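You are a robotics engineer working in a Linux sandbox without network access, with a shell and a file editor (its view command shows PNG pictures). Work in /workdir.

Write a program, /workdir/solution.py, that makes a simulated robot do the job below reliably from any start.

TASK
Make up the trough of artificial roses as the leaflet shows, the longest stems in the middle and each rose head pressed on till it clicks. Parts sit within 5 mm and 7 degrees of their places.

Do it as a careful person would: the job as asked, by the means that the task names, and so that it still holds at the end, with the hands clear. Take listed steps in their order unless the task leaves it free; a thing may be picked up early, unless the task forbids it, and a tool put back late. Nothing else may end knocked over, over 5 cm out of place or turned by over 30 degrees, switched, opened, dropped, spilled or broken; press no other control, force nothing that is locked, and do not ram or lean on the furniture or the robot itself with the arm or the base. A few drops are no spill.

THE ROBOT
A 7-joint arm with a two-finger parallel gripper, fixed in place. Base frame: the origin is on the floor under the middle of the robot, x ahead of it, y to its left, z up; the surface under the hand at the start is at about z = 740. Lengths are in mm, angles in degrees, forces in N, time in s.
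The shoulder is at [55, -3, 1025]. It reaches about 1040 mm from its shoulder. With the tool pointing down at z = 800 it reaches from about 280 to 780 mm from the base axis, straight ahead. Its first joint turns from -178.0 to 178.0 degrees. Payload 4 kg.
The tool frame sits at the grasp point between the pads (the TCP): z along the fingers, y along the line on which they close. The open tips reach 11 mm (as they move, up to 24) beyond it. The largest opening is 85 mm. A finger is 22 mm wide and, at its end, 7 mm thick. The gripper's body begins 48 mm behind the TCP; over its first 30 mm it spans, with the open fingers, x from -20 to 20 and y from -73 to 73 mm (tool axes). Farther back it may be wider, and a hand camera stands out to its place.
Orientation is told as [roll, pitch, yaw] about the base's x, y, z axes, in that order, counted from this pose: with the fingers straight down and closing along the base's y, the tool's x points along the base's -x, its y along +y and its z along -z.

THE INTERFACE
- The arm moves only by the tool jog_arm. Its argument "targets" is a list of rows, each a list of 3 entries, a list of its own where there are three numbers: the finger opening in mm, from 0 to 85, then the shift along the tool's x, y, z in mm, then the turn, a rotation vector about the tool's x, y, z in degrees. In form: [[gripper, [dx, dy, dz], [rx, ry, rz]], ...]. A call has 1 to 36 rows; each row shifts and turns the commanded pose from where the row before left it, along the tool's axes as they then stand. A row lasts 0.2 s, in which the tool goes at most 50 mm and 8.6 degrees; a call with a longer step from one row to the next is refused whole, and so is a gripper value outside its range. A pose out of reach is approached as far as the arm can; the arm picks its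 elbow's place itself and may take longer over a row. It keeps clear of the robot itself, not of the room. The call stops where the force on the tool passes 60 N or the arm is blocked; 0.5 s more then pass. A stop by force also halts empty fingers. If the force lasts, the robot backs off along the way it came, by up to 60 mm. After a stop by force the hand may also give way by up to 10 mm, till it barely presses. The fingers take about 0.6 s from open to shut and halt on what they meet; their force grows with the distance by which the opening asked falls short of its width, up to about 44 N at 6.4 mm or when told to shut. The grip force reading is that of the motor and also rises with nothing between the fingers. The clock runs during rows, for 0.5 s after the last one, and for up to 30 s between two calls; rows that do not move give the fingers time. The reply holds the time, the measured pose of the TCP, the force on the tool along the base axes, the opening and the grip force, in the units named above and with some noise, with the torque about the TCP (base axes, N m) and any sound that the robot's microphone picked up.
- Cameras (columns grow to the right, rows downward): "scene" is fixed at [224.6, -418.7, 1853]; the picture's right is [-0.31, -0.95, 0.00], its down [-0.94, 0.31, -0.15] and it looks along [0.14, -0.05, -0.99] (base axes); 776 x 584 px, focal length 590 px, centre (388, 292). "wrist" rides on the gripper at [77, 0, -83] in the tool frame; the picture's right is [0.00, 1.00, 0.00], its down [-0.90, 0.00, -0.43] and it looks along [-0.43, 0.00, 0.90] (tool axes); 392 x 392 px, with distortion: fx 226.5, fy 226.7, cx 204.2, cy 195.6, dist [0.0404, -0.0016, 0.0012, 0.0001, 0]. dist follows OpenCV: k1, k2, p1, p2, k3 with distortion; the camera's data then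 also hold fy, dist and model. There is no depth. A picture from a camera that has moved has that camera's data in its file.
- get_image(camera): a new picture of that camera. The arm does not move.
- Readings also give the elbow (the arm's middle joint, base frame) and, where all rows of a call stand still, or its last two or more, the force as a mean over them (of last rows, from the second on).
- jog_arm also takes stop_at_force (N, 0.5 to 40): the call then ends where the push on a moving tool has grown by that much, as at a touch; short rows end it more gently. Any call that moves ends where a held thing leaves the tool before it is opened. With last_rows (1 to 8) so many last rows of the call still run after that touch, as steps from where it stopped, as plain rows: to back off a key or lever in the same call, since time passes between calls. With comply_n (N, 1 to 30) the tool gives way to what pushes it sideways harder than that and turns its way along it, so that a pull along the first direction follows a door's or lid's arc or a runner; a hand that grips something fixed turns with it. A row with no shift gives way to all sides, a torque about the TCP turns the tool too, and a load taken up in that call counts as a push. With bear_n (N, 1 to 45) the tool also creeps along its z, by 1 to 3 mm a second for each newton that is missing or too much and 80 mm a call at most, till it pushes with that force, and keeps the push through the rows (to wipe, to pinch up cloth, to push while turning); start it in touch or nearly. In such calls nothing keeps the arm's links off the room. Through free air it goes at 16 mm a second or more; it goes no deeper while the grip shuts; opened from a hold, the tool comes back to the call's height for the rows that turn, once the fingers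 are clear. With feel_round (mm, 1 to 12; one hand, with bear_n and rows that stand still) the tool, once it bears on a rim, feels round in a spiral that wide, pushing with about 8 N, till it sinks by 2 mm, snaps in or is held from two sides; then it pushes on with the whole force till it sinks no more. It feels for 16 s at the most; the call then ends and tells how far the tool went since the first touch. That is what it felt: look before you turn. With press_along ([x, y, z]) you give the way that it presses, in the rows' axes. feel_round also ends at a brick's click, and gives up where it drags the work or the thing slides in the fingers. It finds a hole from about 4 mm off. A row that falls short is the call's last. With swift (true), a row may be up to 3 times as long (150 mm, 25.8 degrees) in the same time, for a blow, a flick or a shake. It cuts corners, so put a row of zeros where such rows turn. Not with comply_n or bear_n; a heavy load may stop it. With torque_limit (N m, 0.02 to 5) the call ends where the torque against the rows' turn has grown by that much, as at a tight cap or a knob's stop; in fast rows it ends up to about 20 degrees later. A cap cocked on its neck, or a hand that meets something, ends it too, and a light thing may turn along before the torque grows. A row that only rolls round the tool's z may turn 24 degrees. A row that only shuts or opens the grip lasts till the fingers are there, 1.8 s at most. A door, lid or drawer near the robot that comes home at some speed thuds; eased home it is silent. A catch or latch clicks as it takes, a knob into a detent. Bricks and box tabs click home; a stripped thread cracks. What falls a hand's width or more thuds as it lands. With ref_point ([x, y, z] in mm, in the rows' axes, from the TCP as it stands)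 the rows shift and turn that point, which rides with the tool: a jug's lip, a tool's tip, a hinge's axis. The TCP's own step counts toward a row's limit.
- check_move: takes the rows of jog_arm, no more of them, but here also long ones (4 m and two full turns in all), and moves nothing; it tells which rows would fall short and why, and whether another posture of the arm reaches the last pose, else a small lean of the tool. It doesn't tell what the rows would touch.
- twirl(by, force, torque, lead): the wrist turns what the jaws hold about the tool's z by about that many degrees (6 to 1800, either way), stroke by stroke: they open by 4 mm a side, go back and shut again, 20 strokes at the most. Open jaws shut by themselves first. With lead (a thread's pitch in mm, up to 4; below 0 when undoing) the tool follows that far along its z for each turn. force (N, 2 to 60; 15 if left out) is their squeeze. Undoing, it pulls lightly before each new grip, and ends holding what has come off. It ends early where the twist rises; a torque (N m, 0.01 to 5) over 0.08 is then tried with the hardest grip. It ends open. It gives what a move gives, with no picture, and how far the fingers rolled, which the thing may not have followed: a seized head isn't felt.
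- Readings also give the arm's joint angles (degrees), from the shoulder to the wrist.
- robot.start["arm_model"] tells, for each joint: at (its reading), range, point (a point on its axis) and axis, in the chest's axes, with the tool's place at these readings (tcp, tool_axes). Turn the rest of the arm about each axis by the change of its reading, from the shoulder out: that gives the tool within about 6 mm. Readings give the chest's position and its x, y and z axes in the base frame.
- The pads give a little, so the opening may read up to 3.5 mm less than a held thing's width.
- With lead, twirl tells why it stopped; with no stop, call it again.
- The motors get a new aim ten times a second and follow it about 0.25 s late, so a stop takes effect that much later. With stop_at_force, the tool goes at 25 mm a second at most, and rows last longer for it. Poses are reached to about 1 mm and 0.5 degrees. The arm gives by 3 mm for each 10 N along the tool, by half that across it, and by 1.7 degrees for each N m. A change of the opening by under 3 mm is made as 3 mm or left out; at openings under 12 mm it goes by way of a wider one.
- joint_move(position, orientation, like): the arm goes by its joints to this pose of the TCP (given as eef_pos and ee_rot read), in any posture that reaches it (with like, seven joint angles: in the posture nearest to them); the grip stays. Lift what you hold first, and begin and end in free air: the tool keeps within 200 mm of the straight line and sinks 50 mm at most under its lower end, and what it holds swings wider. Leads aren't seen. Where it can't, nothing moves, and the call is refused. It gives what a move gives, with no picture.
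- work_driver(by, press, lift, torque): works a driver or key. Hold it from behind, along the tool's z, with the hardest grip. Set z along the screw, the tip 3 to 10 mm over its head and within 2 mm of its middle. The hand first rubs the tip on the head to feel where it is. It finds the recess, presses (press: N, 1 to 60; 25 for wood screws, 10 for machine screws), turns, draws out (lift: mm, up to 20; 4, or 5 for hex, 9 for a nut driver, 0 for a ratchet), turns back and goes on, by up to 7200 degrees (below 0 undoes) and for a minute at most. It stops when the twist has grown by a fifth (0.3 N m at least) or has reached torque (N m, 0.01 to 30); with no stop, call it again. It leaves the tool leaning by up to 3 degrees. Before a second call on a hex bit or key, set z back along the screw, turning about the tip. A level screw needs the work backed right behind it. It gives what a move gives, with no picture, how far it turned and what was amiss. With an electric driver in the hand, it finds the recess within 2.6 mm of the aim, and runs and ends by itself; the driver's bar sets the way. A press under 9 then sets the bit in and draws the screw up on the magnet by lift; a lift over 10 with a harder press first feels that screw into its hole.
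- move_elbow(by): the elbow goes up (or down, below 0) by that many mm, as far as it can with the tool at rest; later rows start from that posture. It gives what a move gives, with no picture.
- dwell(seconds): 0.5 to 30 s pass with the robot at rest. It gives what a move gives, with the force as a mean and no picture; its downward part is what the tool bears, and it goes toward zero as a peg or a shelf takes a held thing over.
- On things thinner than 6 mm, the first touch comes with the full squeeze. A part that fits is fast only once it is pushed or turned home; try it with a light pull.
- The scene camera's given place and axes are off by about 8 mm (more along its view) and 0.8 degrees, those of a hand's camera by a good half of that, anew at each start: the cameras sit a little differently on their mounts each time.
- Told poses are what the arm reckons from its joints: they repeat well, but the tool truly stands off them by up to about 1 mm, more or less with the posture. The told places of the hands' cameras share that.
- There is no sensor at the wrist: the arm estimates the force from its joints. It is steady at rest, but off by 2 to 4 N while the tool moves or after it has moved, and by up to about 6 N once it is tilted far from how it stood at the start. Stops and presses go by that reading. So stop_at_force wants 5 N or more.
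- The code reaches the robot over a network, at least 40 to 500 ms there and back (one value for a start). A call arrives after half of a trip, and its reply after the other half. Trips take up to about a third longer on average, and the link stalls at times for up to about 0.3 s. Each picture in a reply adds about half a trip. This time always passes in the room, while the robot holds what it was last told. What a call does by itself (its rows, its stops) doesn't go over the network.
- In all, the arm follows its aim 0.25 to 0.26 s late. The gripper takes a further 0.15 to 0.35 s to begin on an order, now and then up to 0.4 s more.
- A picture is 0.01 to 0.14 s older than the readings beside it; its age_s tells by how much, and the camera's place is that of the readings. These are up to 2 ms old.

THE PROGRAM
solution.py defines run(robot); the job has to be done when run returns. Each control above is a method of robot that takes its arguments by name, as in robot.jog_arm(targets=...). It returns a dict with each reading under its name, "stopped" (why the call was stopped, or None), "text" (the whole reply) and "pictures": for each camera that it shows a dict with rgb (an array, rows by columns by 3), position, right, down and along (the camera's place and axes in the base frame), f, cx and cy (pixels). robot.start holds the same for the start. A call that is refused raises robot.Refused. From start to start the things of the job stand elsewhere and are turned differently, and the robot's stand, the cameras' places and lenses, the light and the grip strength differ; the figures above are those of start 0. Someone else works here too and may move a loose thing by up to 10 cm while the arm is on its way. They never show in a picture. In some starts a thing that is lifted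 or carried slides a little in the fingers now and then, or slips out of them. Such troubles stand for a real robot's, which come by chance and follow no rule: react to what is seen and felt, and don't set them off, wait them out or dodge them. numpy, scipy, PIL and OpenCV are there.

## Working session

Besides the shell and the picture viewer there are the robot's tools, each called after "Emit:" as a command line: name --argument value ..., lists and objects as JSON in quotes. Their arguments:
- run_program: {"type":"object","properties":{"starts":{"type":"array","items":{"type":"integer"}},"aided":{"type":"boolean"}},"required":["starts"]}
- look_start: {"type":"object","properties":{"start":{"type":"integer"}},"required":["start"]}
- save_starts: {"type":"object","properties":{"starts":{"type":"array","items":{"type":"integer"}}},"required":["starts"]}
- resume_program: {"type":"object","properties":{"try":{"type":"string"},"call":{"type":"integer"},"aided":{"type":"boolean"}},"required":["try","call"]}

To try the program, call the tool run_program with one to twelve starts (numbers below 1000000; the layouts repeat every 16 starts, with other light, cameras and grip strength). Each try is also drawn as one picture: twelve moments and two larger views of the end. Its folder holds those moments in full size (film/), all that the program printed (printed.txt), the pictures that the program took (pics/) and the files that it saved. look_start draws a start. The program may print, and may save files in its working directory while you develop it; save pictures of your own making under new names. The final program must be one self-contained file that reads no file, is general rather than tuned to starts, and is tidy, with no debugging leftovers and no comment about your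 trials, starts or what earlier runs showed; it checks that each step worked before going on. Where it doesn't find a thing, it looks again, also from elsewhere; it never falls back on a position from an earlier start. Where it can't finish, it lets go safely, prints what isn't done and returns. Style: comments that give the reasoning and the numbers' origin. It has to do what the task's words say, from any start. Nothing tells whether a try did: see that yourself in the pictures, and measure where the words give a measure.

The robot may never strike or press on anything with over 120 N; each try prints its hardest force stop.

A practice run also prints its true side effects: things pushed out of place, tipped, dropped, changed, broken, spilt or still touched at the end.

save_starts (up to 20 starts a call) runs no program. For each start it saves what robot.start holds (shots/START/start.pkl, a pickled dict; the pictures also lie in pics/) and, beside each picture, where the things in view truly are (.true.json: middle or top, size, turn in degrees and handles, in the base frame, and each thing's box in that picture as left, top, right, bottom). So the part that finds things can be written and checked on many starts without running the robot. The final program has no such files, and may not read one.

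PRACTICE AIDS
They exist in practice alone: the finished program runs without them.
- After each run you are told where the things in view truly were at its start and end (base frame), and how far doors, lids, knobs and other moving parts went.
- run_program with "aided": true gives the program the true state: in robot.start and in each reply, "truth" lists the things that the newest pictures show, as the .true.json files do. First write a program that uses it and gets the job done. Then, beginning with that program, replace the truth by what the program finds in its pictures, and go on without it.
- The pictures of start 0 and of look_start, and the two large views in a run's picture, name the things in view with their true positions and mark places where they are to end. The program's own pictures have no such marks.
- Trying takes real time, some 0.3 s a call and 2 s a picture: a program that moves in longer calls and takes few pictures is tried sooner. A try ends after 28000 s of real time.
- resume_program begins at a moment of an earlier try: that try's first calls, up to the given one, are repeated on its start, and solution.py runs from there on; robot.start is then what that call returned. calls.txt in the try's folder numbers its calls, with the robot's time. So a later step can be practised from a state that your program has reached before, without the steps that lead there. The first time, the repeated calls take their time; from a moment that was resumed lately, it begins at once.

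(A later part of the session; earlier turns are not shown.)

```bash
cd /workdir && cat dev/parts/55_scene.py
```

```text
# ---------------------------------------------------------------------------------------------
# What stands where
# ---------------------------------------------------------------------------------------------
TABLE = 740.0                                   # the first guess; the trough's rim then tells
# The leaflet's picture, along the trough: the stem in each hole, and the head on that stem.
STEMS = ("short stem", "medium stem", "long stem", "long stem", "medium stem", "short stem")
HEADS = tuple(f"{colour} rose head" for colour in ("yellow", "pink", "white", "white", "pink", "yellow"))
KIT = (Block.name,) * 2 + STEMS + HEADS


class Scene:
    """The model of the table, and the looks that keep it true."""

    def __init__(self, arm, eye):
        self.arm, self.eye = arm, eye
        self.table, self.board, self.trough, self.known = TABLE, None, None, False
        self.fixed, self.clutter, self.berth = [], [], []
        self.loose = []                         # parts that still lie about
        self.blocks, self.stems, self.heads = {}, {}, {}    # parts in their places, by bay or hole

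    @property
    def placed(self):
        return [*self.blocks.values(), *self.stems.values(), *self.heads.values()]

    def shapes(self, *without):
        things = [thing for thing in [self.trough] + self.loose + self.placed if thing not in without]
        return self.fixed + self.clutter + shapes_of(things)

    def roomy(self):
        """The shapes for long moves: these also stay above all low things, seen or not."""
        return self.shapes() + self.berth + [Slab(self.floor)]

    @property
    def floor(self):
        return self.table + 60

    def missing(self, kind):
        """The names of the kit's parts of a kind that are neither loose nor placed."""
        names = [name for name in KIT if kind in name]
        for thing in self.loose + self.placed:
            if thing.name in names:
                names.remove(thing.name)
        return names

    def hole(self, number):
        """The bottom of a hole in the moss, counted along the trough."""
        return self.trough.pose((Trough.BAYS[number // 3] + Block.HOLES[number % 3], 0, 50 - Trough.DEPTH - Block.HOLE_DEPTH))

    def hole_floor(self, place):
        """The height of a standing stem's foot: in the moss, or else in a rack."""
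        return self.table + (33 if np.all(np.abs(self.trough.pose.local(place)[:2]) < (162, 35)) else 13)

    def lying_on(self, thing):
        """The loose parts that would be lifted along with this one."""
        def depth(lower, upper):
            balls = lower.balls()
            lifted = lower.pose(balls[:, :3]) + np.array([6, 12, 20])[:, None, None] * UP
            return np.maximum(balls[:, 3] - distance(upper.shapes(), lifted), 0).sum()

        return [other for other in self.loose if other is not thing and other.pose.z[2] < 0.9
                and depth(thing, other) > depth(other, thing) + 5]

    def resting_places(self, thing):
        """Poses in which a part could lie on the board, those with the most room round them first."""
        balls, others, places = thing.balls(), self.shapes(thing)[2:], []
        spots = self.board.pose(grid(np.arange(-240, 241, 30), np.arange(-140, 141, 20), [4.5]).reshape(-1, 1, 3))
        for yaw in range(0, 360, 30):
            R = turn(UP, yaw) @ thing.lying()
            body = balls[:, :3] @ R.T
            origins = spots - level(body.mean(axis=0)) + (1 - (body[:, 2] - balls[:, 3]).min()) * UP
            room = (distance(others, origins + body) - balls[:, 3]).min(axis=1)
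            room[self.board.distance(level(origins + body) + self.board.pose.p[2] * UP).max(axis=1) > 0] = 0
            for _ in range(3):
                k = room.argmax()
                places.append((room[k], Pose(origins[k, 0], R)))
                room[norm(spots[:, 0] - spots[k, 0]) < 50] = 0
        return [pose for room, pose in sorted(places, key=lambda place: -place[0]) if room > 10]

    # ---- single things
    def measure(self, thing, views, screens=(), least=0.5):
        """Fits a thing to the pictures. What stands in the trough moves with it."""
        before, thing.screens = thing.pose, self.shapes(thing) + list(screens)
        agreed = thing.refine(views)
        if agreed < least:
            thing.pose = before
            raise Setback(f"the {thing.name} is not where it was")
        if thing is self.trough:
            self._carry_along(before)
        return agreed

    def confirm(self, thing, views):
        """Checks that the pictures show a thing within a millimetre or two of its pose."""
        trial = copy.copy(thing)
        trial.screens = self.shapes(thing)
        agreed = fit(trial, views, (3, 3, 2), (1, 1, 1, 0.5, 0.5, 0.5))
        return agreed

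    def _carry_along(self, before):
        for thing in self.placed:
            thing.pose = self.trough.pose @ before.inverse() @ thing.pose

    def inspect(self, thing, count=2):
        """Measures a thing from close by, and gives the pictures."""
        wishes = dict(screens=self.shapes(thing), axis=None if isinstance(thing, Block) else thing.pose.z)
        views = self.eye.around(count, thing.landmarks(), *thing.LOOK, self.roomy(), **wishes)
        self.measure(thing, views)
        return views

    # ---- the whole table
    def withdraw(self):
        """Takes the hand up and back, clear of everything."""
        arm = self.arm
        out = unit(level(arm.aim.p - arm.shoulder))
        for radius, height in itertools.product((480, 420, 540), (370, 410)):
            p = level(arm.shoulder) + radius * out + (self.table + height) * UP
            goal = Pose(p, arm.with_roll(p, -UP, np.clip(arm.roll(arm.aim.p, arm.aim.R), -140, 140)))
            if arm.travel(goal, self.shapes() + self.berth if self.trough else [Slab(arm.aim.p[2] - 40)], must=False):
                return
        raise Setback("there is no way up")

    def _find_trough(self, high):
        """Looks over the table, ahead first and then farther to either side."""
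        out = unit(level((self.trough.pose.p if self.trough else self.arm.aim.p) - self.arm.shoulder))
        for swing in (0, -40, 40, -80, 80, -20, 20, -120, 120):
            way = turn(UP, swing) @ out
            aim = level(self.arm.shoulder) + 580 * way + self.table * UP
            for _ in range(3):
                view = self.eye.look(aim, 520, (10, 20), high, toward=UP - 0.25 * way, roll=0 if swing else None)
                trough, aim = Trough.find(view, self.table + 55)
                if trough:
                    return trough, view
                if aim is None:
                    break
        raise Setback("the trough is not to be seen")

    def survey(self):
        """Finds everything anew, except the parts that are in their places."""
        self.withdraw()
        high = [Slab(self.table + 300)]         # nothing on the table is taller, the leaflet included
        trough, first = self._find_trough(high)
        ground = Pose(level(trough.pose.p) + self.table * UP, trough.pose.R)
        # Right, middle and left, with the hand turned three ways for the calibration.
        triples = [self.eye.triple(ground((u, v, 0)), 500, (12, 22), high, toward=ground.R @ (0, -0.3, 1), roll=roll)
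                   for u, v, roll in ((240, 90, 90), (0, 40, 0), (-240, 20, -90))]
        views = [first] + sum(triples, [])
        if self.trough is None:
            if self.eye.calibrate(views, trough) < 0.6:
                raise Setback("the camera could not be calibrated")
            self.trough, self.table = trough, trough.pose.p[2] - 55
        else:
            before, self.trough.pose = self.trough.pose, trough.pose
            self._carry_along(before)
            self.loose = []
            self.measure(self.trough, views)
        ground = Pose(level(self.trough.pose.p) + self.table * UP, self.trough.pose.R)
        views = [first] + [triple[0] for triple in triples]
        self.board = board = find_board(views, ground)
        points, colours = map(np.concatenate, zip(*map(relief, triples)))
        self.fixed = [Slab(self.table), board]
        self._find_clutter(points[colours != "green"], [board])
        low = [Slab(self.table + 205)] + self.berth + shapes_of(self.placed)
        self._find_blocks(views, ground, low)
        views += self._find_stems(views, ground, low)
        self.fixed += find_racks(views, board)
        self._find_clutter(points[colours != "green"], [board] + shapes_of(self.loose))
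        self._find_heads(points, colours, ground, low)
        if self.missing(""):
            raise Setback(f"the pictures lack: {', '.join(self.missing(''))}")
        self.known = True

    def _find_clutter(self, points, known):
        """Whatever stands up beside the board and the other known shapes."""
        points = points[(points[:, 2] > self.table + 15) & (points[:, 2] < self.table + 300)]
        points = points[np.minimum(distance(known, points), self.board.distance(level(points) + self.table * UP)) > 14]
        points = 6.0 * np.unique(np.rint(points / 6), axis=0)
        # A surface gives a point some 20 neighbours; mismatches along a straight edge give few.
        core = points[cKDTree(points).query_ball_point(points, 16, return_length=True) > 12]
        points = points[Cloud(core, 14).distance(points) < 0]

        def columns(tops):
            return np.vstack([level(tops[tops[:, 2] > z]) + z * UP for z in np.arange(self.table, self.table + 300, 8)])

        # The pictures don't show all of a tall thing, so long moves take it for 300 high.
        tall = level(points[points[:, 2] > self.table + 120]) + (self.table + 300) * UP
        self.clutter = [Cloud(np.vstack([points, columns(points)]), 4)]
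        self.berth = [Cloud(columns(np.vstack([points, tall])), 20)]

    def _find_blocks(self, views, ground, low):
        views, known = list(views), shapes_of([self.trough] + self.placed)
        for u in (-150, 150, 0, None):
            if not self.missing("block"):
                return
            self.loose = Block.find(views, ground, known)
            if self.missing("block") and u is not None:
                views.append(self.eye.look(ground((u, 0, 0)), 450, (15, 30), low, views))

    def _find_stems(self, overview, ground, low):
        """Stems are thin, so they get pictures from closer by and from the side; gives those."""
        others, views = list(self.loose), []
        solids, known = shapes_of([self.trough, *others, *self.blocks.values()]), list(self.stems.values())
        traces = Stem.traces(Witnesses(overview, "stem"), self.table, solids + shapes_of(self.placed))
        for count in (4, 2, 2, 2):
            if not self.missing("stem"):
                break
            traces = traces[distance(self.berth, traces) > 10]      # the leaflet has green in it, too
            aim = crowd_middle(traces, 230) if len(traces) > 20 else ground.p
            views = self.eye.around(count, aim, 380, (30, 42), low, views)
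            found, traces = Stem.find(overview[2:] + views, self.table, self.hole_floor, solids, known, self.arm.rng)
            self.loose = others + found
        return views

    def _find_heads(self, points, colours, ground, low):
        """The overview tells roughly where the heads are; closer pictures show each of them."""
        others, known, found = list(self.loose), self.shapes()[2:], []

        def lumps(points, colours):
            keep = (np.abs(points[:, 2] - self.table - 75) < 50) & (colours != "green") & (norm(points - ground.p) < 700)
            keep[keep] = distance(known, points[keep]) > 14
            return Head.find(points[keep], colours[keep], self.table + 9)

        rough = [head.pose.p for head in lumps(points, colours)] or [ground.p]
        for roll in (90, 0, -90):
            if not self.missing("head"):
                break
            for head in lumps(*relief(self.eye.triple(crowd_middle(rough, 200), 340, (0, 12), low, roll=roll))):
                if all(norm(head.pose.p - other.pose.p) > 35 for other in found):
                    found.append(head)
            self.loose = others + found
```

```bash
cd /workdir && cat dev/parts/60_job.py dev/debug.py
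```

```text
# ---------------------------------------------------------------------------------------------
# Taking, carrying and letting go
# ---------------------------------------------------------------------------------------------
RISE = 50                                       # grips are reached from this far above
CLEAR = 45                                      # and left by going back this far along the fingers


def way_up(R):
    """The steepest direction that stays between the pads."""
    return unit(UP - R[..., 2:, 1] * R[..., 1])


def raised(poses, heights=(0, 5, 10)):
    """Where a thing may be let go over these poses, so that the fingers keep off what is under it."""
    return [pose.shifted(height * UP) for height in heights for pose in poses]


class Hand:
    def __init__(self, arm, eye, scene):
        self.arm, self.eye, self.scene = arm, eye, scene
        self.held = None
        self.in_hand = None                     # the held thing's pose in the tool frame
        self.origin = None                      # where it was before

    def _rate(self, tools, shapes, opening, width):
        """Costs of tool poses at which the fingers work between opening and width; inf if ruled out."""
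        arm, p, R = self.arm, np.array([tool.p for tool in tools]), np.array([tool.R for tool in tools])
        up, back = way_up(R), -R[..., 2]
        ease = np.min([arm.ease(p + way, R) for way in (0, RISE * up, CLEAR * back)], axis=0)
        room = np.where(ease > 0, np.inf, -1)
        for way, gap in [(0, width)] + [(way, opening) for way in (0, 12 * up, 28 * up, RISE * up, CLEAR * back)]:
            left = room > 0.5
            if left.any():
                room[left] = np.minimum(room[left], arm.clearance((p + way)[left], R[left], shapes, gap))
        return np.where(room > 0.5, 4 * (10 - room).clip(0) + 30 * (2.5 - room).clip(0) + 1.5 * (14 - ease).clip(0), np.inf)

    def choose_end(self, thing, in_hand, ends):
        """The best of the thing's possible end poses for this grip, or the first of equals: (cost, pose)."""
        tools = [end @ in_hand.inverse() for end in ends]
        costs = self._rate(tools, self.scene.shapes(thing), thing.WIDTH + 10, thing.WIDTH)
        return costs.min(), ends[costs.argmin()]

    def choose_grip(self, thing, grips, ends, pose=None):
        """The best grip that also suits one of the end poses: (cost, grip, opening).

        With pose, the thing is thought to be there.
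        """
        tools = [(pose or thing.pose) @ grip for grip, _ in grips]
        shapes, choices = self.scene.shapes(thing), []
        for narrow, opening in enumerate(thing.OPENINGS):
            costs = self._rate(tools, shapes, opening, thing.WIDTH)
            choices += [(cost + own + 12 * narrow, grip, opening) for cost, (grip, own) in zip(costs, grips)]
        best = (np.inf, None, OPEN)
        for cost, grip, opening in sorted(choices, key=lambda choice: choice[0])[:15 if pose else 100]:
            if cost >= best[0]:
                break
            cost += self.choose_end(thing, grip.inverse(), ends)[0]
            if cost < best[0]:
                best = (cost, grip, opening)
        return best

    def take(self, name, ends):
        """Picks up the handiest loose part of that name, gripped so that it can go to one of the ends.

        A part that is awkward to grip is first laid down at a better place, and so is one that lies on it.
        """
        scene = self.scene
        for shifts_left in (3, 2, 1, 0):
            rated = [(self.choose_grip(thing, thing.grips(), ends)[0], thing) for thing in scene.loose if thing.name == name]
            cost, thing = min(rated, key=lambda pair: min(pair[0], 500) + 100 * len(scene.lying_on(pair[1])))
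            plans = [(other, scene.resting_places(other), np.inf) for other in scene.lying_on(thing)]
            if cost > 75:
                plans.append((thing, self._handy_places(thing, ends), cost - 30))
            plans = [(part, places) for part, places, most in plans
                     if places and self.choose_grip(part, part.holds(), raised(places))[0] < most]
            if not (plans and shifts_left):
                break
            part, places = plans[0]
            self.pick(part, part.holds, raised(places))
            scene.loose.append(self.lay(places))
        return self.pick(thing, thing.grips, ends)

    def _handy_places(self, thing, ends):
        """Some free places from which the thing would be easy to take to the ends."""
        trial, rated = copy.copy(thing), []
        for trial.pose in self.scene.resting_places(thing):
            grips = [(grip, cost) for grip, cost in trial.grips() if cost < 35]
            rated.append((self.choose_grip(thing, grips, ends, trial.pose)[0], trial.pose))
        return [place for cost, place in rated if cost < min(cost for cost, _ in rated) + 20]

    def pick(self, thing, grips, ends):
        """Measures a loose part, takes it by the best that the function grips offers, and lifts it."""
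        arm, scene = self.arm, self.scene
        views = scene.inspect(thing)
        _, grip, opening = self.choose_grip(thing, grips(), ends)
        if grip is None:
            raise Setback(f"the {thing.name} can't be reached")
        tool = thing.pose @ grip
        up = way_up(tool.R)
        arm.grip(opening)
        arm.travel(tool.shifted(RISE * up), scene.roomy())
        # The arm's error differs by a millimetre between postures, so this picture counts most.
        scene.measure(thing, views + 3 * [self.eye.snap()])
        tool = thing.pose @ grip
        arm.line(tool.shifted(RISE * up))
        if arm.line(tool, 5, stop_at_force=7):
            arm.line(tool.shifted(RISE * up))
            raise Setback(f"the hand met something on its way to the {thing.name}")
        arm.grip(0)
        if not self._fills(thing):
            arm.grip(opening)
            arm.line(tool.shifted(RISE * up))
            raise Setback(f"the fingers did not close on the {thing.name}")
        scene.loose.remove(thing)
        self.held, self.origin = thing, thing.pose
        thing.on_peg = False
        self._hold(grip.inverse())
        if arm.line(tool.shifted(40 * up), 10):
            raise Setback(f"the {thing.name} did not come up")
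        return thing

    def _fills(self, thing):
        """Whether the opening fits the thing; the pads give 3.5, and a block held aslant reads wider."""
        return -4 < self.arm.gap - thing.WIDTH < 6

    def _hold(self, in_hand):
        balls = self.held.balls()
        self.in_hand, self.arm.load = in_hand, np.c_[in_hand(balls[:, :3]), balls[:, 3]]

    def sight(self, target, marks, end):
        """Two pictures of the target's marks from beside the pose end, which also gauge the held thing.

        With the hand turned as it will be there, the arm's own errors are the same, and drop out.
        """
        arm, scene, thing = self.arm, self.scene, self.held
        shapes, screens = scene.roomy(), scene.shapes(target)
        greens = shapes_of(t for t in scene.loose + scene.placed if isinstance(t, (Block, Stem)))
        ends = [end.shifted(reach * heading(a)) for reach in (55, 80) for a in range(0, 360, 30)]
        costs = []
        for pose in ends:
            thing.pose, tool = pose, pose @ self.in_hand.inverse()
            view, p, R = self.eye.foresee(tool), tool.p[None], tool.R[None]
            unseen = ~view.shows(view.project(marks)) | hidden(marks, view.pose.p, screens + thing.shapes())
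            # Green on green gives no edges: follow the lines of sight on beyond the points.
            past = [points + 12 * unit(points - view.pose.p) for points in (marks, thing.tips())]
            muddled = sum(hidden(points, 2 * points - view.pose.p, greens).mean() for points in past)
            free = arm.ease(p, R)[0] > 1 and arm.clearance(p, R, shapes, load=arm.load)[0] > 10
            costs.append(3 * unseen.mean() + 2 * muddled + norm(pose.p - end.p) / 200 if free else np.inf)
        sides = [self.eye.foresee(pose @ self.in_hand.inverse()).pose.p - marks.mean(axis=0) for pose in ends]
        pairs = [(costs[i] + 1.1 * costs[j] - min(angle(level(sides[i]), level(sides[j])), 70) / 35, i, j)
                 for i, j in itertools.permutations(range(len(ends)), 2)]
        cost, *chosen = min(pairs)
        if cost == np.inf:
            raise Setback(f"there is no room beside the {target.name}")
        views = []
        for k in chosen:
            arm.travel(ends[k] @ self.in_hand.inverse(), shapes)
            views.append(self.eye.snap())
            self.gauge(views[-1])
            views[-1].screens = thing.shapes()
        return views

    def gauge(self, view, screens=()):
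        """Measures how the thing sits: the pads let it slide along them and turn between them."""
        thing, best = self.held, (0.3, view.tool @ self.in_hand)
        thing.screens = list(screens)
        for pivot, slide in itertools.product((0, -7, 7, -14, 14, -21, 21), (0, 8)):
            thing.pose = (view.tool.nudged((0, 0, 0, 0, pivot, 0)) @ self.in_hand).shifted(-slide * UP)
            agreed = fit(thing, [view], (12, 8, 5, 3, 3, 2), (3, 0.5, 3, 0.5, 3, 0.5), view.tool)
            if agreed > best[0] + 0.05:
                best = (agreed, thing.pose)
            if agreed > 0.55:
                break
        thing.pose = best[1]
        self._hold(view.tool.inverse() @ thing.pose)
        return best[0]

    def lower(self, path, force=7):
        """Takes the held thing through the poses of a path until it bears; gives the height that is left."""
        arm, tools = self.arm, [pose @ self.in_hand.inverse() for pose in path]
        arm.travel(tools[0].shifted(8 * UP), self.scene.shapes())
        self.eye.snap()                         # for where the tool truly is, to half a millimetre
        arm.line(tools[0])
        rows = [row for a, b in zip(tools, tools[1:]) for row in a.steps_to(b, 3, 1.5) + [b, b]]
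        arm.follow(rows, stop_at_force=force)
        if not self._fills(self.held):
            raise Setback(f"the {self.held.name} has slipped out")
        return (arm.pose.p - tools[-1].p)[2]

    def back_off(self, height):
        self.arm.line(self.arm.aim.shifted(height * UP), 10)

    def lay(self, places):
        """Sets the held thing down at the best of these poses."""
        cost, end = self.choose_end(self.held, self.in_hand, raised(places))
        if cost == np.inf:
            raise Setback(f"there is no place for the {self.held.name}")
        self.lower([end.shifted(25 * UP), end])
        thing = self.release()
        thing.pose = min(places, key=lambda place: norm(place.p - end.p) + norm(place.turn_to(end)))
        return thing

    def put_back(self):
        """Sets down what is still held: where it came from, or else on a free place."""
        if self.held:
            self.arm.grip(0)
        for back in (True, False):
            if self.held and self._fills(self.held):
                with contextlib.suppress(Setback):
                    self.lay([self.origin] if back else self.scene.resting_places(self.held))
        self.held = self.arm.load = None
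        self.arm.grip(OPEN)

    def release(self):
        """Opens and lifts the hand clear; gives the thing."""
        arm, thing = self.arm, self.held
        thing.pose, self.held, arm.load = arm.pose @ self.in_hand, None, None
        arm.grip(thing.WIDTH + 10)
        arm.follow([arm.aim])
        arm.line(arm.aim.shifted(-CLEAR * arm.aim.z), 10)
        return thing


# ---------------------------------------------------------------------------------------------
# The job
# ---------------------------------------------------------------------------------------------
def spins(place, z=UP):
    """Poses at a place for a round thing, turned every way."""
    return [Pose(place, axes(z, heading(a))) for a in range(0, 360, 15)]


class Job:
    def __init__(self, robot):
        self.arm = Arm(robot)
        self.eye = Eye(robot, self.arm)
        self.scene = Scene(self.arm, self.eye)
        self.hand = Hand(self.arm, self.eye, self.scene)

    def seat_block(self, bay):
        scene, hand, trough = self.scene, self.hand, self.scene.trough

        def seats():
            return [trough.pose.nudged((Trough.BAYS[bay], 0, 25 - Trough.DEPTH, 0, 0, flip)) for flip in (0, 180)]

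        def ends():
            return raised(seats(), (10, 14, 18))    # the fingers have to stay over the rim

        block = hand.take(Block.name, ends())
        for _ in range(3):
            end = hand.choose_end(block, hand.in_hand, ends())[1]
            views = hand.sight(trough, trough.landmarks(bay), end.shifted(65 * UP))
            before = trough.pose
            scene.measure(trough, views)
            end = trough.pose @ before.inverse() @ end
            # Sliding the trough takes 5 N. A block that catches turns in the fingers, which only a picture tells.
            hand.lower(trough.way_in(bay, end), force=14)
            hand.gauge(self.eye.snap(), trough.shapes())
            if trough.pose.local(block.corners() - 50 * block.pose.z)[:, 2].max() < -4:
                break
            hand.back_off(50)
        else:
            raise Setback("the block does not go into its bay")
        hand.release()
        block.pose, scene.blocks[bay] = max(seats(), key=lambda seat: seat.x @ end.x), block
        views = self.eye.around(1, block.landmarks(), 230, (35, 45), scene.roomy(), axis=block.pose.x)
        scene.measure(trough, views)
        scene.confirm(block, views)

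    def plant_stem(self, hole):
        scene, hand, trough = self.scene, self.hand, self.scene.trough
        stem = hand.take(STEMS[hole], spins(scene.hole(hole)))
        for _ in range(3):
            end = hand.choose_end(stem, hand.in_hand, spins(scene.hole(hole)))[1]
            scene.measure(trough, hand.sight(trough, trough.landmarks(hole // 3), end.shifted(60 * UP)))
            end = Pose(scene.hole(hole), axes(UP, end.x))
            if hand.lower([end.shifted(40 * UP), end]) < 15:
                break
            hand.back_off(30)
        else:
            raise Setback("the stem does not go into its hole")
        hand.release()
        stem.pose, scene.stems[hole] = end, stem
        scene.inspect(stem)

    def press_head(self, hole):
        arm, scene, hand, stem = self.arm, self.scene, self.hand, self.scene.stems[hole]
        head = hand.take(HEADS[hole], spins(stem.top - Head.SOCKET * UP))
        for _ in range(3):
            end = hand.choose_end(head, hand.in_hand, spins(stem.top - Head.SOCKET * UP))[1]
            views = hand.sight(stem, stem.pose([(0, 0, stem.length - z) for z in (2, 15, 30)]), end.shifted(32 * UP))
            scene.measure(scene.trough, views)
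            scene.measure(stem, views)
            end = Pose(stem.top - Head.SOCKET * stem.pose.z, axes(stem.pose.z, end.x))
            arm.sounds = ""
            if 3 < hand.lower([end.shifted(16 * end.z), end.shifted(-4 * end.z)]) < 9:
                break
            hand.back_off(20)
        else:
            raise Setback("the head does not go onto its stem")
        # A stem has 2 degrees of play in its hole. Set plumb, it stays so, and the head is in its place.
        stem.pose = Pose(scene.hole(hole), axes(UP, stem.pose.x))
        end = Pose(stem.top - Head.SOCKET * UP, axes(UP, end.x))
        tool = end @ hand.in_hand.inverse()

        def push(height):
            arm.line(Pose(level(tool.p) + height * UP, tool.R), 1)

        # The arm gives 0.3 mm for each newton, so each step adds 5 N. The head slides in the fingers from 45 N.
        touch = arm.pose.p[2]
        for depth in np.arange(6, 16, 1.5):
            push(touch - depth)
            if "snap" in arm.sounds or arm.force[2] > 40:
                break
        push(arm.pose.p[2] + 0.3)
        if "snap" not in arm.sounds:
            raise Setback("the head does not click")
        hand.release()
        head.pose, scene.heads[hole] = end, head

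    def steps(self):
        return ([(self.seat_block, bay) for bay in (0, 1)]
                + [(step, hole) for step in (self.plant_stem, self.press_head) for hole in (0, 5, 1, 4, 2, 3)])

    def work(self):
        steps, setbacks = self.steps(), 0
        while steps and setbacks < 6:
            try:
                if not self.scene.known:
                    self.scene.survey()
                step, place = steps[0]
                step(place)
                steps, setbacks = steps[1:], 0
            except Setback as setback:
                print(f"Looking again, as {setback}.")
                setbacks, self.scene.known = setbacks + 1, False
                self.hand.put_back()
        self.scene.withdraw()


def run(robot):
    Job(robot).work()


# ---- development hooks
import pickle, time, traceback, os
LOG = []; NOTES = []; _snap = Eye.snap; _run = run; TRUTH = {}; CALLS = [0]; TRACK = []
def note(*a):
    NOTES.append(f"[{CALLS[0]}|p{len(LOG) - 1}] " + " ".join(str(x) for x in a))
class Counted:
    def __init__(self, robot):
        self.robot, self.start, self.Refused = robot, robot.start, robot.Refused
    def __getattr__(self, name):
        def call(**kw):
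            reply = getattr(self.robot, name)(**kw); CALLS[0] += 1
            TRACK.append((CALLS[0], name, reply.get('truth'), {k: reply.get(k) for k in ('clock', 'eef_pos', 'ee_rot', 'opening', 'force', 'grip_force', 'wrist_torque', 'joint angles')}))
            if name == 'get_image': TRUTH['pic'] = reply
            elif reply['stopped'] or 'heard' in reply['text'] or name not in ('jog_arm', 'move_elbow'):
                note(name, reply['stopped'], np.round(reply['force']), reply['eef_pos'], reply['opening'], [l for l in reply['text'].splitlines() if l.startswith('heard')])
            return reply
        return call
def snap(self):
    view = _snap(self); reply = TRUTH['pic']
    LOG.append(dict(pic=reply["pictures"]["wrist"], reply={k: v for k, v in self.arm.reply.items() if k != 'pictures'},
                    truth=reply.get('truth'), fix=(self.fix.p, self.fix.R), grey=self.grey))
    view.n = len(LOG) - 1
    return view
Eye.snap = snap
def centre_of(th):
    return th.pose((0, 0, th.length / 2 if isinstance(th, Stem) else 22 if isinstance(th, Head) else -23 if isinstance(th, Trough) else 0))
def versus(th, truth=None):
    T = [t for t in truth or TRUTH.get('pic', {}).get('truth') or [] if th.name.split()[-1] in t['name']]
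    if not T: return f"{th.name} {centre_of(th).round(1)} t{angle(th.pose.z, UP):.1f}"
    t = min(T, key=lambda t: norm(centre_of(th) - t['centre']))
    return f"{th.name}{'' if th.name in t['name'] else '!!' + t['name']} err{(centre_of(th) - t['centre']).round(1)} t{angle(th.pose.z, UP):.1f}/{t['tilt']}"
def state(things):
    return [(type(t).__name__, t.pose.p, t.pose.R, getattr(t, 'length', getattr(t, 'colour', None))) for t in things]
FITS = []
_measure = Scene.measure
def measure(self, thing, views, *a, **k):
    before = thing.pose
    FITS.append(dict(views=[v.n for v in views], before=state([thing]), scene=state([self.trough] + self.loose + self.placed)))
    try:
        q = _measure(self, thing, views, *a, **k)
    except Setback:
        note('measure FAILED', len(FITS) - 1, [v.n for v in views], versus(thing)); raise
    FITS[-1]['after'] = state([thing])
    note('measure', len(FITS) - 1, [v.n for v in views], versus(thing), f'q{q:.2f} moved {norm(thing.pose.p - before.p):.1f}')
    return q
Scene.measure = measure
_survey = Scene.survey
def survey(self):
    try:
        _survey(self)
    finally:
        surveyed(self)
def surveyed(self):
    if not self.clutter: return
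    truth = {(t['name'], *t['centre']): t for l in LOG[-25:] for t in l['truth'] or []}
    note('survey table', round(self.table, 1), 'missing', self.missing(''), *['\n    ' + versus(t, list(truth.values())) for t in [self.trough] + self.loose])
    FITS.append(dict(survey=state([self.trough] + self.loose + self.placed), clutter=self.clutter[0].points, fixed=[(b.pose.p, b.pose.R, b.half) for b in self.fixed[1:]]))
Scene.survey = survey
_gauge = Hand.gauge
def gauge(self, view, *a):
    before = self.in_hand
    FITS.append(dict(views=[view.n], in_hand=(before.p, before.R), held=state([self.held]), scene=state([self.scene.trough] + self.scene.loose + self.scene.placed)))
    q = _gauge(self, view, *a)
    d = self.in_hand @ before.inverse()
    note('gauge', len(FITS) - 1, versus(self.held), f'q{q:.2f}', 'tip moved', (self.in_hand.p - before.p).round(1), Pose().turn_to(d).round(1))
    return q
Hand.gauge = gauge
_lower = Hand.lower
def lower(self, end, *a, **k):
    left = _lower(self, end, *a, **k); note('lower left', round(left, 1), 'force', self.arm.force.round(1)); return left
Hand.lower = lower
_choose = Hand.choose_grip
def choose_grip(self, thing, grips, ends, pose=None):
    t = time.process_time(); r = _choose(self, thing, grips, ends, pose)
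    if pose is None: note('grip', thing.name, np.round(r[0]), r[1] and (r[1].p.round(), round(angle(r[1].z, -UP))), r[2:], f'{time.process_time() - t:.1f}s')
    return r
Hand.choose_grip = choose_grip
def checkpoint(name):
    inner = getattr(Job, name)
    def step(self, place):
        sc = self.scene
        note('=====', name, place, 'clock', self.arm.reply['clock'])
        SAVES[CALLS[0]] = dict(step=(name, place), table=sc.table, trough=state([sc.trough]), loose=state(sc.loose), fix=(self.eye.fix.p, self.eye.fix.R), grey=self.eye.grey,
            placed=[{k: state([v])[0] for k, v in d.items()} for d in (sc.blocks, sc.stems, sc.heads)], clutter=sc.clutter[0].points, berth=sc.berth[0].points,
            fixed=[(b.pose.p, b.pose.R, b.half) for b in sc.fixed[1:]], opening=self.arm.opening)
        return inner(self, place)
    step.__name__ = name
    setattr(Job, name, step)
_confirm = Scene.confirm
def confirm(self, thing, views, *a, **k):
    q = _confirm(self, thing, views, *a, **k); note('confirm', [v.n for v in views], versus(thing), q); return q
Scene.confirm = confirm
_print = print
def print(*a):
    note('PRINT', *a); _print(*a)
def thing_of(s):
    k, p, R, x = s; P = Pose(p, R)
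    return Trough(P) if k == 'Trough' else Block(P) if k == 'Block' else Stem(P, x) if k == 'Stem' else Head(P, x)
def resumed(robot):
    name, call = open('/workdir/dev/resume.txt').read().split()
    old = pickle.load(open(f'/workdir/runs/{name}/log.pkl', 'rb')); S = old['saves'][int(call)]
    robot.start = {**old['start'], **robot.start, 'arm_model': old['start']['arm_model']}; CALLS[0] = int(call)
    job = Job(robot); sc = job.scene
    job.eye.fix, job.eye.grey = Pose(*S['fix']), S['grey']; job.arm.mount = NOMINAL_MOUNT @ job.eye.fix; job.arm.opening = S['opening']
    sc.table, sc.trough, sc.loose, sc.known = S['table'], thing_of(S['trough'][0]), [thing_of(x) for x in S['loose']], True
    sc.blocks, sc.stems, sc.heads = [{k: thing_of(v) for k, v in d.items()} for d in S['placed']]
    sc.clutter, sc.berth = [Cloud(S['clutter'], 4)], [Cloud(S['berth'], 20)]
    sc.fixed = [Slab(sc.table)] + [Box(Pose(p, R), 2 * h) for p, R, h in S['fixed']]; sc.board = sc.fixed[1]
    steps = job.steps(); k = [(f.__name__, n) for f, n in steps].index(S['step'])
    job.steps = lambda: steps[k:k + int(os.environ.get('N', 99))]
    if os.path.exists('/workdir/dev/trial.py'):
        exec(open('/workdir/dev/trial.py').read(), globals() | dict(job=job))
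    else:
        job.work()
SAVES = {}
for _n in ('seat_block', 'plant_stem', 'press_head'): checkpoint(_n)
def run(robot):
    t = time.process_time(); w = time.time()
    try:
        robot = Counted(robot)
        resumed(robot) if robot.start['clock'] > 0 else _run(robot)
    except Exception:
        print('CRASH', traceback.format_exc()[-420:])
    pickle.dump(dict(log=LOG, start=robot.start, fits=FITS, saves=SAVES, track=TRACK), open('log.pkl', 'wb'))
    open('notes.txt', 'w').write('\n'.join(NOTES) + '\n')
    print('pics', len(LOG), 'calls', CALLS[0], 'cpu', round(time.process_time() - t), 'wall', round(time.time() - w), 'clock', LOG and LOG[-1]['reply']['clock'])
```

```bash
cd /workdir && cat dev/n.sh dev/f.sh dev/lib.py dev/ed.py dev/tr.py; ls runs/019_start3 runs/015_start1; cat runs/015_start1/notes.txt | sed -n '/press_head/,$p' | head -90 | cut -c1-190
```

```text
#!/bin/bash
# notes, condensed
for d in "$@"; do echo "## $d"; sed -e "s/stopped in row \([0-9]*\): the force on the tool changed.*tool got/TOUCH r\1/" -e 's/; the commanded pose is now the measured one//' -e 's/array//' -e 's/  */ /g' -e 's/rose //g' /workdir/runs/$d/notes.txt | grep -v '^ [a-z].* err\['; done
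#!/bin/bash
# notes around setbacks: f.sh RUN LINES_BEFORE MAX
/workdir/dev/n.sh $1 | grep -v "grip .* inf None" | grep -B${2:-5} "PRINT Look" | cut -c1-150 | head -${3:-40}
import glob,pickle,sys,os
D=os.path.dirname(os.path.abspath(__file__))
for f in sorted(glob.glob(D+'/parts/*.py')): exec(compile(open(f).read(),f,'exec'),globals())
sys.path.insert(0,D)
from mont import mont
def load(s):
    d=pickle.load(open(f'{D}/../data/s{s}.pkl','rb'))
    grey=np.median([table_grey(L['pic']['rgb']) for L in d['log'][:7]],0)
    V=[View(L['pic'],grey,opening=L['reply']['opening']) for L in d['log']]
    for v,L in zip(V,d['log']):
        v.tool=Pose(L['reply']['eef_pos'],Rotation.from_euler('xyz',L['reply']['ee_rot'],degrees=True).as_matrix()@TOOL_AT_ZERO)
    return d,V,Pose(*d['K'])
def draw(v,pts=(),scale=2,col=(0,255,255),im=None,px=False):
    if im is None: im=cv2.resize(np.clip(v.raw[:,:,::-1]*1.3,0,255).astype(np.uint8),None,fx=scale,fy=scale,interpolation=cv2.INTER_CUBIC)
    if len(pts):
        for q in (pts if px else v.project(np.array(pts))).reshape(-1,2):
            if np.all(np.isfinite(q)) and np.all(np.abs(q)<2000): cv2.circle(im,tuple(np.int32(((q+0.5)*scale-0.5)*16)),12,col,-1,cv2.LINE_AA,4)
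    return im
def loadrun(name):
    d=pickle.load(open(f'{D}/../runs/{name}/log.pkl','rb')); L=d['log'][-1]
    V=[View(l['pic'],L['grey'],Pose(*L['fix']),l['reply']['opening']) for l in d['log']]
    for v,l in zip(V,d['log']):
        v.tool=v.told@NOMINAL_MOUNT.inverse(); v.reply=l['reply']; v.truth=l.get('truth')
        v.read=Pose(l['reply']['eef_pos'],Rotation.from_euler('xyz',l['reply']['ee_rot'],degrees=True).as_matrix()@TOOL_AT_ZERO)
    return d,V
def truths(d,word): return [t for t in d['start']['truth'] if word in t['name']]
def centre(th):
    if isinstance(th,Stem): return th.pose((0,0,th.length/2))
    if isinstance(th,Block): return th.pose.p
    return th.pose((0,0,22))
def compare(things,T):
    out=[]
    for th in things:
        t=min(T,key=lambda t:norm(centre(th)-t['centre']))
        out.append(f"{th.name[:4]}{'' if t['name']==th.name else '!!'+t['name']} d{norm(centre(th)-t['centre']):.1f} t{angle(th.pose.z,UP):.0f}/{t['tilt']:.0f} q{getattr(th,'q',0):.2f} s{np.round(getattr(th,'s',0),2 if isinstance(th,Block) else 0)}")
    return f'{len(things)}/{len(T)} '+' | '.join(out)
def thing_of(s):
    k,p,R,x=s; P=Pose(p,R)
    return Trough(P) if k=='Trough' else Block(P) if k=='Block' else Stem(P,x) if k=='Stem' else Head(P,x)
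def topmap(K,sets,size=(700,500),scale=1):
    im=np.zeros((size[1]*2*scale//1,size[0]*2*scale//1,3),np.uint8)
    for pts,col in sets:
        for q in K.local(pts): cv2.circle(im,(int((q[0]+size[0])*scale),int((size[1]-q[1])*scale)),1,col,-1)
    return im
def show_edges(v,th,reach=3,scale=2,im=None):
    im=draw(v,scale=scale,im=im)
    for e in th.edges(v,reach):
        if len(e.points): draw(v,th.pose(e.points),scale,(0,255,255),im); draw(v,e.pixels,scale,(255,0,255),im,px=True)
    return im
def loadjob(name,call=None):
    d,V=loadrun(name); S=d['saves'][call if call is not None else max(d['saves'])]
    class R: start=d['start']
    job=Job(R); sc=job.scene
    job.eye.fix,job.eye.grey=Pose(*S['fix']),S['grey']; job.arm.mount=NOMINAL_MOUNT@job.eye.fix
    sc.table,sc.trough,sc.loose,sc.known=S['table'],thing_of(S['trough'][0]),[thing_of(x) for x in S['loose']],True
    sc.blocks,sc.stems,sc.heads=[{k:thing_of(v) for k,v in q.items()} for q in S['placed']]
    sc.clutter,sc.berth=[Cloud(S['clutter'],4)],[Cloud(S['berth'],20)]
    sc.fixed=[Slab(sc.table)]+[Box(Pose(p,R),2*h) for p,R,h in S['fixed']]
    sc.board=sc.fixed[1]
    return d,V,job
def sub(p,*pairs):
    p='/workdir/dev/'+p; s=open(p).read()
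    for a,b in pairs:
        if isinstance(a,tuple):
            i=s.index(a[0]); j=s.index(a[1],i) if a[1] else len(s); s=s[:i]+b+s[j:]
        else:
            assert s.count(a)==1,(p,a,s.count(a)); s=s.replace(a,b)
    open(p,'w').write(s)
import pickle,numpy as np,sys
d=pickle.load(open(f'/workdir/runs/{sys.argv[1]}/log.pkl','rb'))
a,b=int(sys.argv[2]),int(sys.argv[3]); words=sys.argv[4:]
for c,n,tr,r in d['track']:
    if a<=c<=b and r['clock'] is not None:
        B=[t for t in tr or [] if any(w in t['name'] for w in words) and np.linalg.norm(np.subtract(t['centre'],r['eef_pos']))<170]
        print(c,n[:4],round(r['clock']),r['eef_pos'],np.round(r['ee_rot']).astype(int).tolist(),r['opening'],np.round(r['force']).astype(int).tolist(),*[(t['name'][:4],np.round(t['centre'],1).tolist(),t['yaw'],t['tilt']) for t in B])
runs/015_start1:
calls.txt
film
film.png
log.pkl
notes.txt
pics
printed.txt
solution.py

runs/019_start3:
calls.txt
film
film.png
log.pkl
notes.txt
pics
printed.txt
solution.py
[310|p78] ===== press_head 0 clock 449.2
[310|p78] grip yellow rose head 0 (array([-1., -2., 37.]), 25) (0, 62) 0.1s
[310|p78] grip yellow rose head 0 (array([-2., -1., 37.]), 25) (0, 62) 0.0s
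[318|p80] measure 49 [79, 80] yellow rose head err[-1.1  0.  -0.3] t0.0/0 q1.00 moved 3.7
[318|p80] grip yellow rose head 0 (array([ 2.,  0., 37.]), 25) (0, 62) 0.1s
[323|p81] measure 50 [79, 80, 81, 81, 81] yellow rose head err[-0.9 -0.4 -0.3] t0.0/0 q0.96 moved 0.4
[332|p83] gauge 51 yellow rose head err[-0.7 -0.7 -0.5] t0.3/0 q0.22 tip moved [-0.7  0.2  0.3] [-0.1 -0.3  0. ]
[334|p84] gauge 52 yellow rose head err[-0.1 -0.9 -0.7] t0.9/1 q0.12 tip moved [ 1.   0.5 -0.6] [-0.3  0.6  0.1]
[334|p84] measure 53 [83, 84] short stem err[-6.5  1.3  0.6] t3.0/0 q0.78 moved 3.1
[339|p84] jog_arm stopped in row 7: the force on the tool changed by as much as was asked; the commanded pose now lies on the row's line, as far along as the tool got [ 2. -0.  4.] [542.6, -
[339|p84] lower left 5.6 force [ 1.7 -0.3  3.9]
[340|p84] jog_arm None [ 1. -4. 25.] [544.5, -292.5, 922.8] 42.4 ['heard: snap']
[343|p84] ===== press_head 5 clock 505.5
[343|p84] grip yellow rose head 0 (array([ 2.,  1., 37.]), 25) (0, 62) 0.0s
[352|p86] measure 54 [85, 86] yellow rose head err[-0.3  0.5 -0.3] t0.0/0 q0.98 moved 5.6
[352|p86] grip yellow rose head 0 (array([ 2.,  1., 37.]), 25) (0, 62) 0.0s
[360|p87] measure 55 [85, 86, 87, 87, 87] yellow rose head err[-0.3  0.4 -0.3] t0.0/0 q0.99 moved 0.2
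[367|p89] gauge 56 yellow rose head err[-1.1 -1.4 -0.1] t0.8/0 q0.22 tip moved [-1.1 -0.   0.5] [ 0.  -0.5 -0. ]
[369|p90] gauge 57 yellow rose head err[-1.2 -0.7 -0.9] t0.4/0 q0.18 tip moved [ 0.5 -0.3 -0.3] [ 0.2  0.3 -0.1]
[369|p90] measure 58 [89, 90] short stem err[ 2.1 -3.2  0.7] t1.8/0 q0.83 moved 3.7
[374|p90] jog_arm stopped in row 7: the force on the tool changed by as much as was asked; the commanded pose now lies on the row's line, as far along as the tool got [ 1. -2.  5.] [358.9, -
[374|p90] lower left 6.2 force [ 0.7 -2.   5.4]
[375|p90] jog_arm None [-1.  0. 23.] [360.2, -471.5, 923.7] 42.4 ['heard: snap']
[378|p90] ===== press_head 1 clock 562.4
[378|p90] grip pink rose head 0 (array([ 2.,  1., 37.]), 25) (0, 62) 0.0s
[378|p90] grip pink rose head 0 (array([ 2.,  0., 37.]), 25) (0, 62) 0.0s
[388|p92] measure 59 [91, 92] pink rose head err[-0.8 -0.1 -0.3] t0.0/0 q0.86 moved 1.2
[388|p92] grip pink rose head 0 (array([ 2.,  1., 37.]), 25) (0, 62) 0.0s
[392|p93] measure 60 [91, 92, 93, 93, 93] pink rose head err[-0.9 -0.2 -0.3] t0.0/0 q0.92 moved 0.0
[400|p95] gauge 61 pink rose head err[-1.1 -0.5 -0.1] t0.4/1 q0.22 tip moved [-0.5  0.2  0.2] [-0.1 -0.3  0. ]
[402|p96] gauge 62 pink rose head err[-1.2 -0.1 -0.7] t0.3/0 q0.00 tip moved [-0. -0.  0.] [-0. -0. -0.]
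[402|p96] measure 63 [95, 96] medium stem err[-5.3 -0.3  0.6] t0.6/0 q0.84 moved 0.3
[407|p96] jog_arm stopped in row 7: the force on the tool changed by as much as was asked; the commanded pose now lies on the row's line, as far along as the tool got [ 0. -1.  3.] [506.2, -
[407|p96] lower left 6.0 force [ 0.3 -1.4  3.1]
[408|p96] jog_arm None [ 0. -1. 25.] [506.9, -327.0, 953.7] 43.5 ['heard: snap']
[411|p96] ===== press_head 4 clock 619.0
[411|p96] grip pink rose head 0 (array([ 2.,  0., 37.]), 25) (0, 62) 0.0s
[419|p98] measure 64 [97, 98] pink rose head err[-0.9  0.1 -0.3] t0.0/0 q1.00 moved 2.1
[419|p98] grip pink rose head 0 (array([ 2.,  0., 37.]), 25) (0, 62) 0.0s
[423|p99] measure 65 [97, 98, 99, 99, 99] pink rose head err[-0.9 -0.5 -0.3] t0.0/0 q0.85 moved 0.6
[430|p101] gauge 66 pink rose head err[-1.8 -0.6 -1.4] t0.6/0 q0.20 tip moved [-0.8 -0.1  0.4] [ 0.1 -0.4 -0. ]
[432|p102] gauge 67 pink rose head err[-3.  -1.2 -0.5] t0.4/1 q0.11 tip moved [-1.1  0.   0.5] [-0.  -0.5  0. ]
[432|p102] measure 68 [101, 102] medium stem err[-1.7 -1.1  0.6] t0.4/0 q0.70 moved 1.2
[437|p102] jog_arm stopped in row 7: the force on the tool changed by as much as was asked; the commanded pose now lies on the row's line, as far along as the tool got [2. 0. 5.] [395.7, -43
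[437|p102] lower left 5.4 force [2.2 0.1 5.2]
[438|p102] jog_arm None [-1. -1. 26.] [396.3, -433.4, 952.9] 42.4 ['heard: snap']
[441|p102] ===== press_head 2 clock 677.6
[441|p102] grip white rose head 0 (array([ 2.,  0., 37.]), 25) (0, 62) 0.0s
[441|p102] grip white rose head 0 (array([ 2.,  0., 37.]), 25) (0, 62) 0.0s
[447|p104] measure 69 [103, 104] white rose head err[-1.  -0.2 -0.3] t0.0/0 q1.00 moved 1.3
[447|p104] grip white rose head 0 (array([ 2.,  0., 37.]), 25) (0, 62) 0.0s
[450|p105] measure 70 [103, 104, 105, 105, 105] white rose head err[-1.1 -0.1 -0.3] t0.0/0 q0.99 moved 0.1
[457|p107] gauge 71 white rose head err[-0.8 -0.3  0.3] t0.2/1 q0.22 tip moved [-0.3 -0.2  0.1] [ 0.1 -0.1 -0. ]
[459|p108] gauge 72 white rose head err[-1.1 -0.   0.2] t0.3/1 q0.18 tip moved [ 0.2  0.3 -0.1] [-0.2  0.2  0.1]
[459|p108] measure 73 [107, 108] long stem err[ 0.7  3.3 -0.4] t1.0/2 q0.78 moved 2.8
[464|p108] jog_arm stopped in row 7: the force on the tool changed by as much as was asked; the commanded pose now lies on the row's line, as far along as the tool got [ 2. -2.  3.] [474.9, 
[464|p108] lower left 6.2 force [ 1.7 -2.2  3.2]
[465|p108] jog_arm None [ 1. -0. 23.] [475.6, -361.4, 983.6] 42.4 ['heard: snap']
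[468|p108] ===== press_head 3 clock 716.5
[468|p108] grip white rose head 0 (array([ 2.,  0., 37.]), 25) (0, 62) 0.0s
[474|p110] measure 74 [109, 110] white rose head err[-0.1  0.8 -0.3] t0.0/0 q0.89 moved 4.7
[474|p110] grip white rose head 0 (array([ 2.,  0., 37.]), 25) (0, 62) 0.0s
[479|p111] measure 75 [109, 110, 111, 111, 111] white rose head err[-0.2  0.4 -0.3] t0.0/0 q0.81 moved 0.4
[486|p113] gauge 76 white rose head err[-0.9 -0.1 -1. ] t0.2/1 q0.17 tip moved [-0.7 -0.2  0.3] [ 0.1 -0.3 -0. ]
[488|p114] gauge 77 white rose head err[ 0.7 -0.2 -0.5] t0.7/1 q0.28 tip moved [ 1.   0.6 -0.5] [-0.3  0.6  0.1]
[488|p114] measure 78 [113, 114] long stem err[ 1.7  3.5 -0.4] t1.6/2 q0.70 moved 1.6
[493|p114] jog_arm stopped in row 7: the force on the tool changed by as much as was asked; the commanded pose now lies on the row's line, as far along as the tool got [ 0. -0.  2.] [440.0, 
[493|p114] lower left 6.0 force [ 0.3 -0.2  2. ]
[494|p114] jog_arm None [ 1.  0. 25.] [439.7, -397.7, 983.2] 42.4 ['heard: snap']
```

View /workdir/runs/019_start3/film.png

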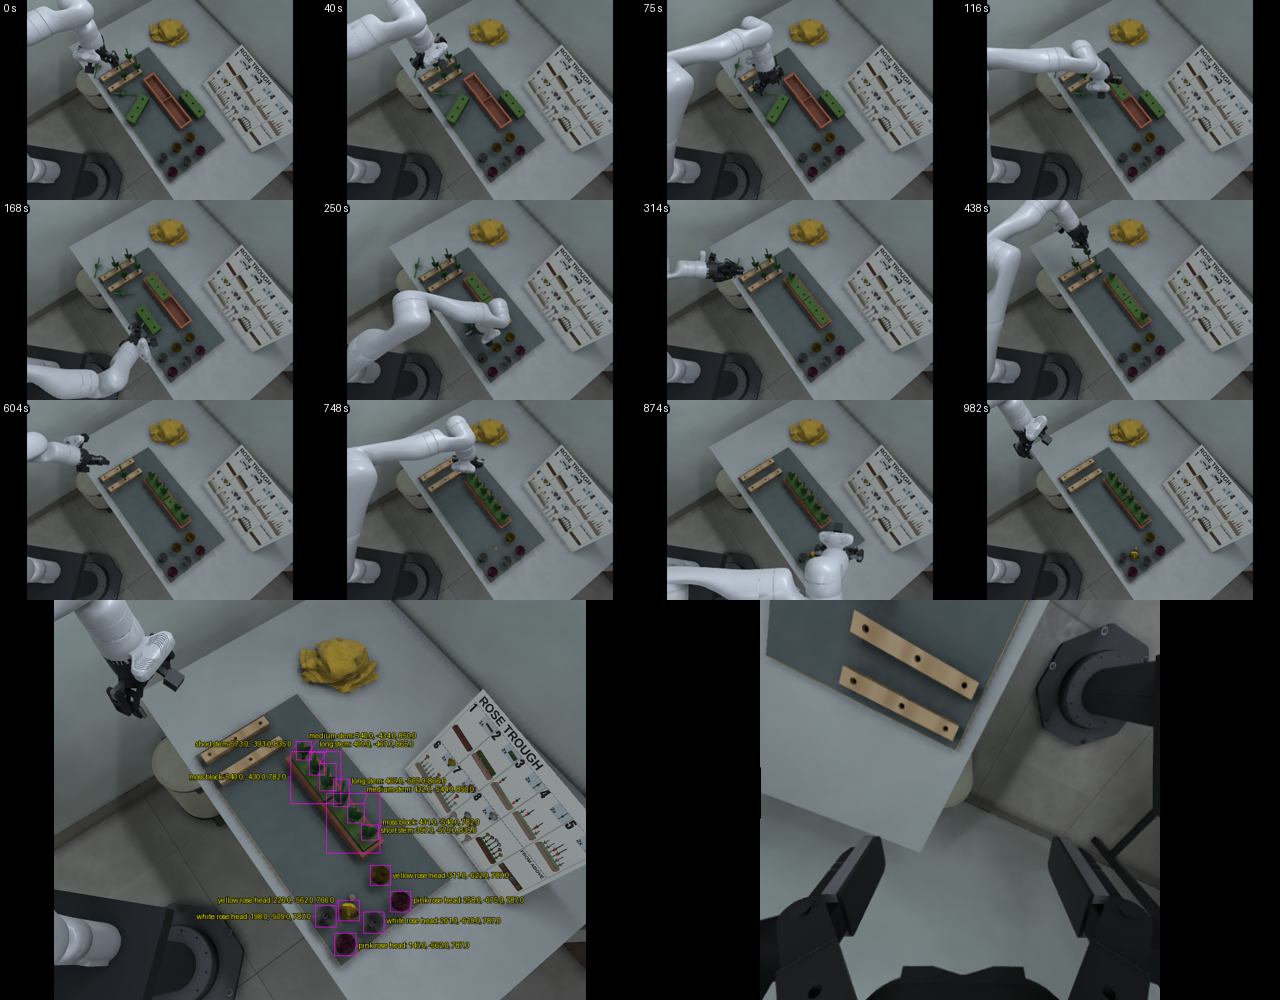

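```bash
cd /workdir && dev/n.sh 019_start3 | grep -v "grip " | sed -n '/press_head/,$p' | head -40 | cut -c1-170
```

```text
[374|p93] ===== press_head 0 clock 662.7
[381|p95] measure 57 [94, 95] yellow head err[ 0.1 -0.5 -0.6] t0.0/0 q1.00 moved 3.0
[387|p96] measure 58 [94, 95, 96, 96, 96] yellow head err[ 0.2 -0.3 -0.6] t0.0/0 q0.85 moved 0.2
[396|p97] gauge 59 yellow head err[ 1.1 -0.4 -0.4] t0.8/1 q0.89 tip moved [-2.1 -0.3 -0.7] [ 0.1 -0.8 -0. ]
[398|p98] gauge 60 yellow head err[ 5.9 -1.1 -5.1] t2.4/1 q0.88 tip moved [-3.4 -0.1 6. ] [ 0.1 -2.4 -0. ]
[398|p98] measure 61 [97, 98] trough err[ 0.3 -0.7 0.5] t0.0/0 q0.97 moved 0.8
[398|p98] measure 62 [97, 98] short stem err[ 3. -3.1 1.1] t2.9/0 q0.62 moved 3.9
[403|p99] jog_arm TOUCH r7 [ 2. -2. 2.] [574.2, -392.3, 933.6] 42.4 []
[403|p99] lower left 9.4 force [ 1.9 -2.2 2.5]
[407|p100] gauge 63 yellow head err[ 9.2 -1.3 -10.9] t1.8/4 q0.88 tip moved [-3.2 -0.3 6.3] [ 0.1 -2.4 -0. ]
[409|p101] gauge 64 yellow head err[ 9.3 -1.1 -11.5] t0.3/6 q0.88 tip moved [-0.2 -0. -0. ] [ 0. -0.1 -0. ]
[409|p101] measure 65 [100, 101] trough err[ 0.2 -0.4 0.6] t0.0/0 q0.93 moved 0.3
[409|p101] measure 66 [100, 101] short stem err[ 2.3 -1.8 1.1] t2.2/0 q0.84 moved 2.7
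[414|p102] lower left -0.7 force [ 0.5 -0.4 2.2]
[418|p103] gauge 67 yellow head err[ 8.8 -0.4 -11.5] t0.3/6 q0.88 tip moved [0.2 0. 0.1] [-0. 0.1 -0. ]
[420|p104] gauge 68 yellow head err[ 9.2 -0.6 -10.6] t0.1/6 q0.88 tip moved [-0.2 0. -0.1] [-0. -0.1 0. ]
[420|p104] measure 69 [103, 104] trough err[ 0.2 -0.1 0.6] t0.0/0 q0.89 moved 0.3
[420|p104] measure 70 [103, 104] short stem err[ 1.9 -2.6 1.2] t3.1/0 q0.83 moved 2.7
[425|p105] lower left -0.1 force [ 1.7 -0.4 0.2]
[426|p105] PRINT Looking again, as the head does not go onto its stem.
[434|p106] lower left 0.2 force [ 0.3 -1.4 1.5]
[474|p120] measure FAILED 71 [111, 112, 113, 114, 115, 116, 117, 118, 119, 120] trough [ 462.6 -470.3 771.4] t0.0
[474|p120] survey table 739.4 missing ['yellow head', 'pink head', 'white head', 'white head', 'pink head', 'yellow head'] 
[474|p120] PRINT Looking again, as the trough is not where it was.
[511|p134] measure FAILED 73 [125, 126, 127, 128, 129, 130, 131, 132, 133, 134] trough [ 462.3 -470.5 771.4] t0.0
[511|p134] survey table 739.4 missing ['yellow head', 'pink head', 'white head', 'white head', 'pink head', 'yellow head'] 
[511|p134] PRINT Looking again, as the trough is not where it was.
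[549|p148] measure FAILED 75 [139, 140, 141, 142, 143, 144, 145, 146, 147, 148] trough [ 461.9 -469.9 771.4] t0.0
[549|p148] survey table 739.4 missing ['yellow head', 'pink head', 'white head', 'white head', 'pink head', 'yellow head'] 
[549|p148] PRINT Looking again, as the trough is not where it was.
[587|p162] measure FAILED 77 [153, 154, 155, 156, 157, 158, 159, 160, 161, 162] trough [ 462.2 -470.3 771.4] t0.0
[587|p162] survey table 739.4 missing ['yellow head', 'pink head', 'white head', 'white head', 'pink head', 'yellow head'] 
[587|p162] PRINT Looking again, as the trough is not where it was.
[624|p176] measure FAILED 79 [167, 168, 169, 170, 171, 172, 173, 174, 175, 176] trough [ 462.4 -470.5 771.4] t0.0
[624|p176] survey table 739.4 missing ['yellow head', 'pink head', 'white head', 'white head', 'pink head', 'yellow head'] 
[624|p176] PRINT Looking again, as the trough is not where it was.
```

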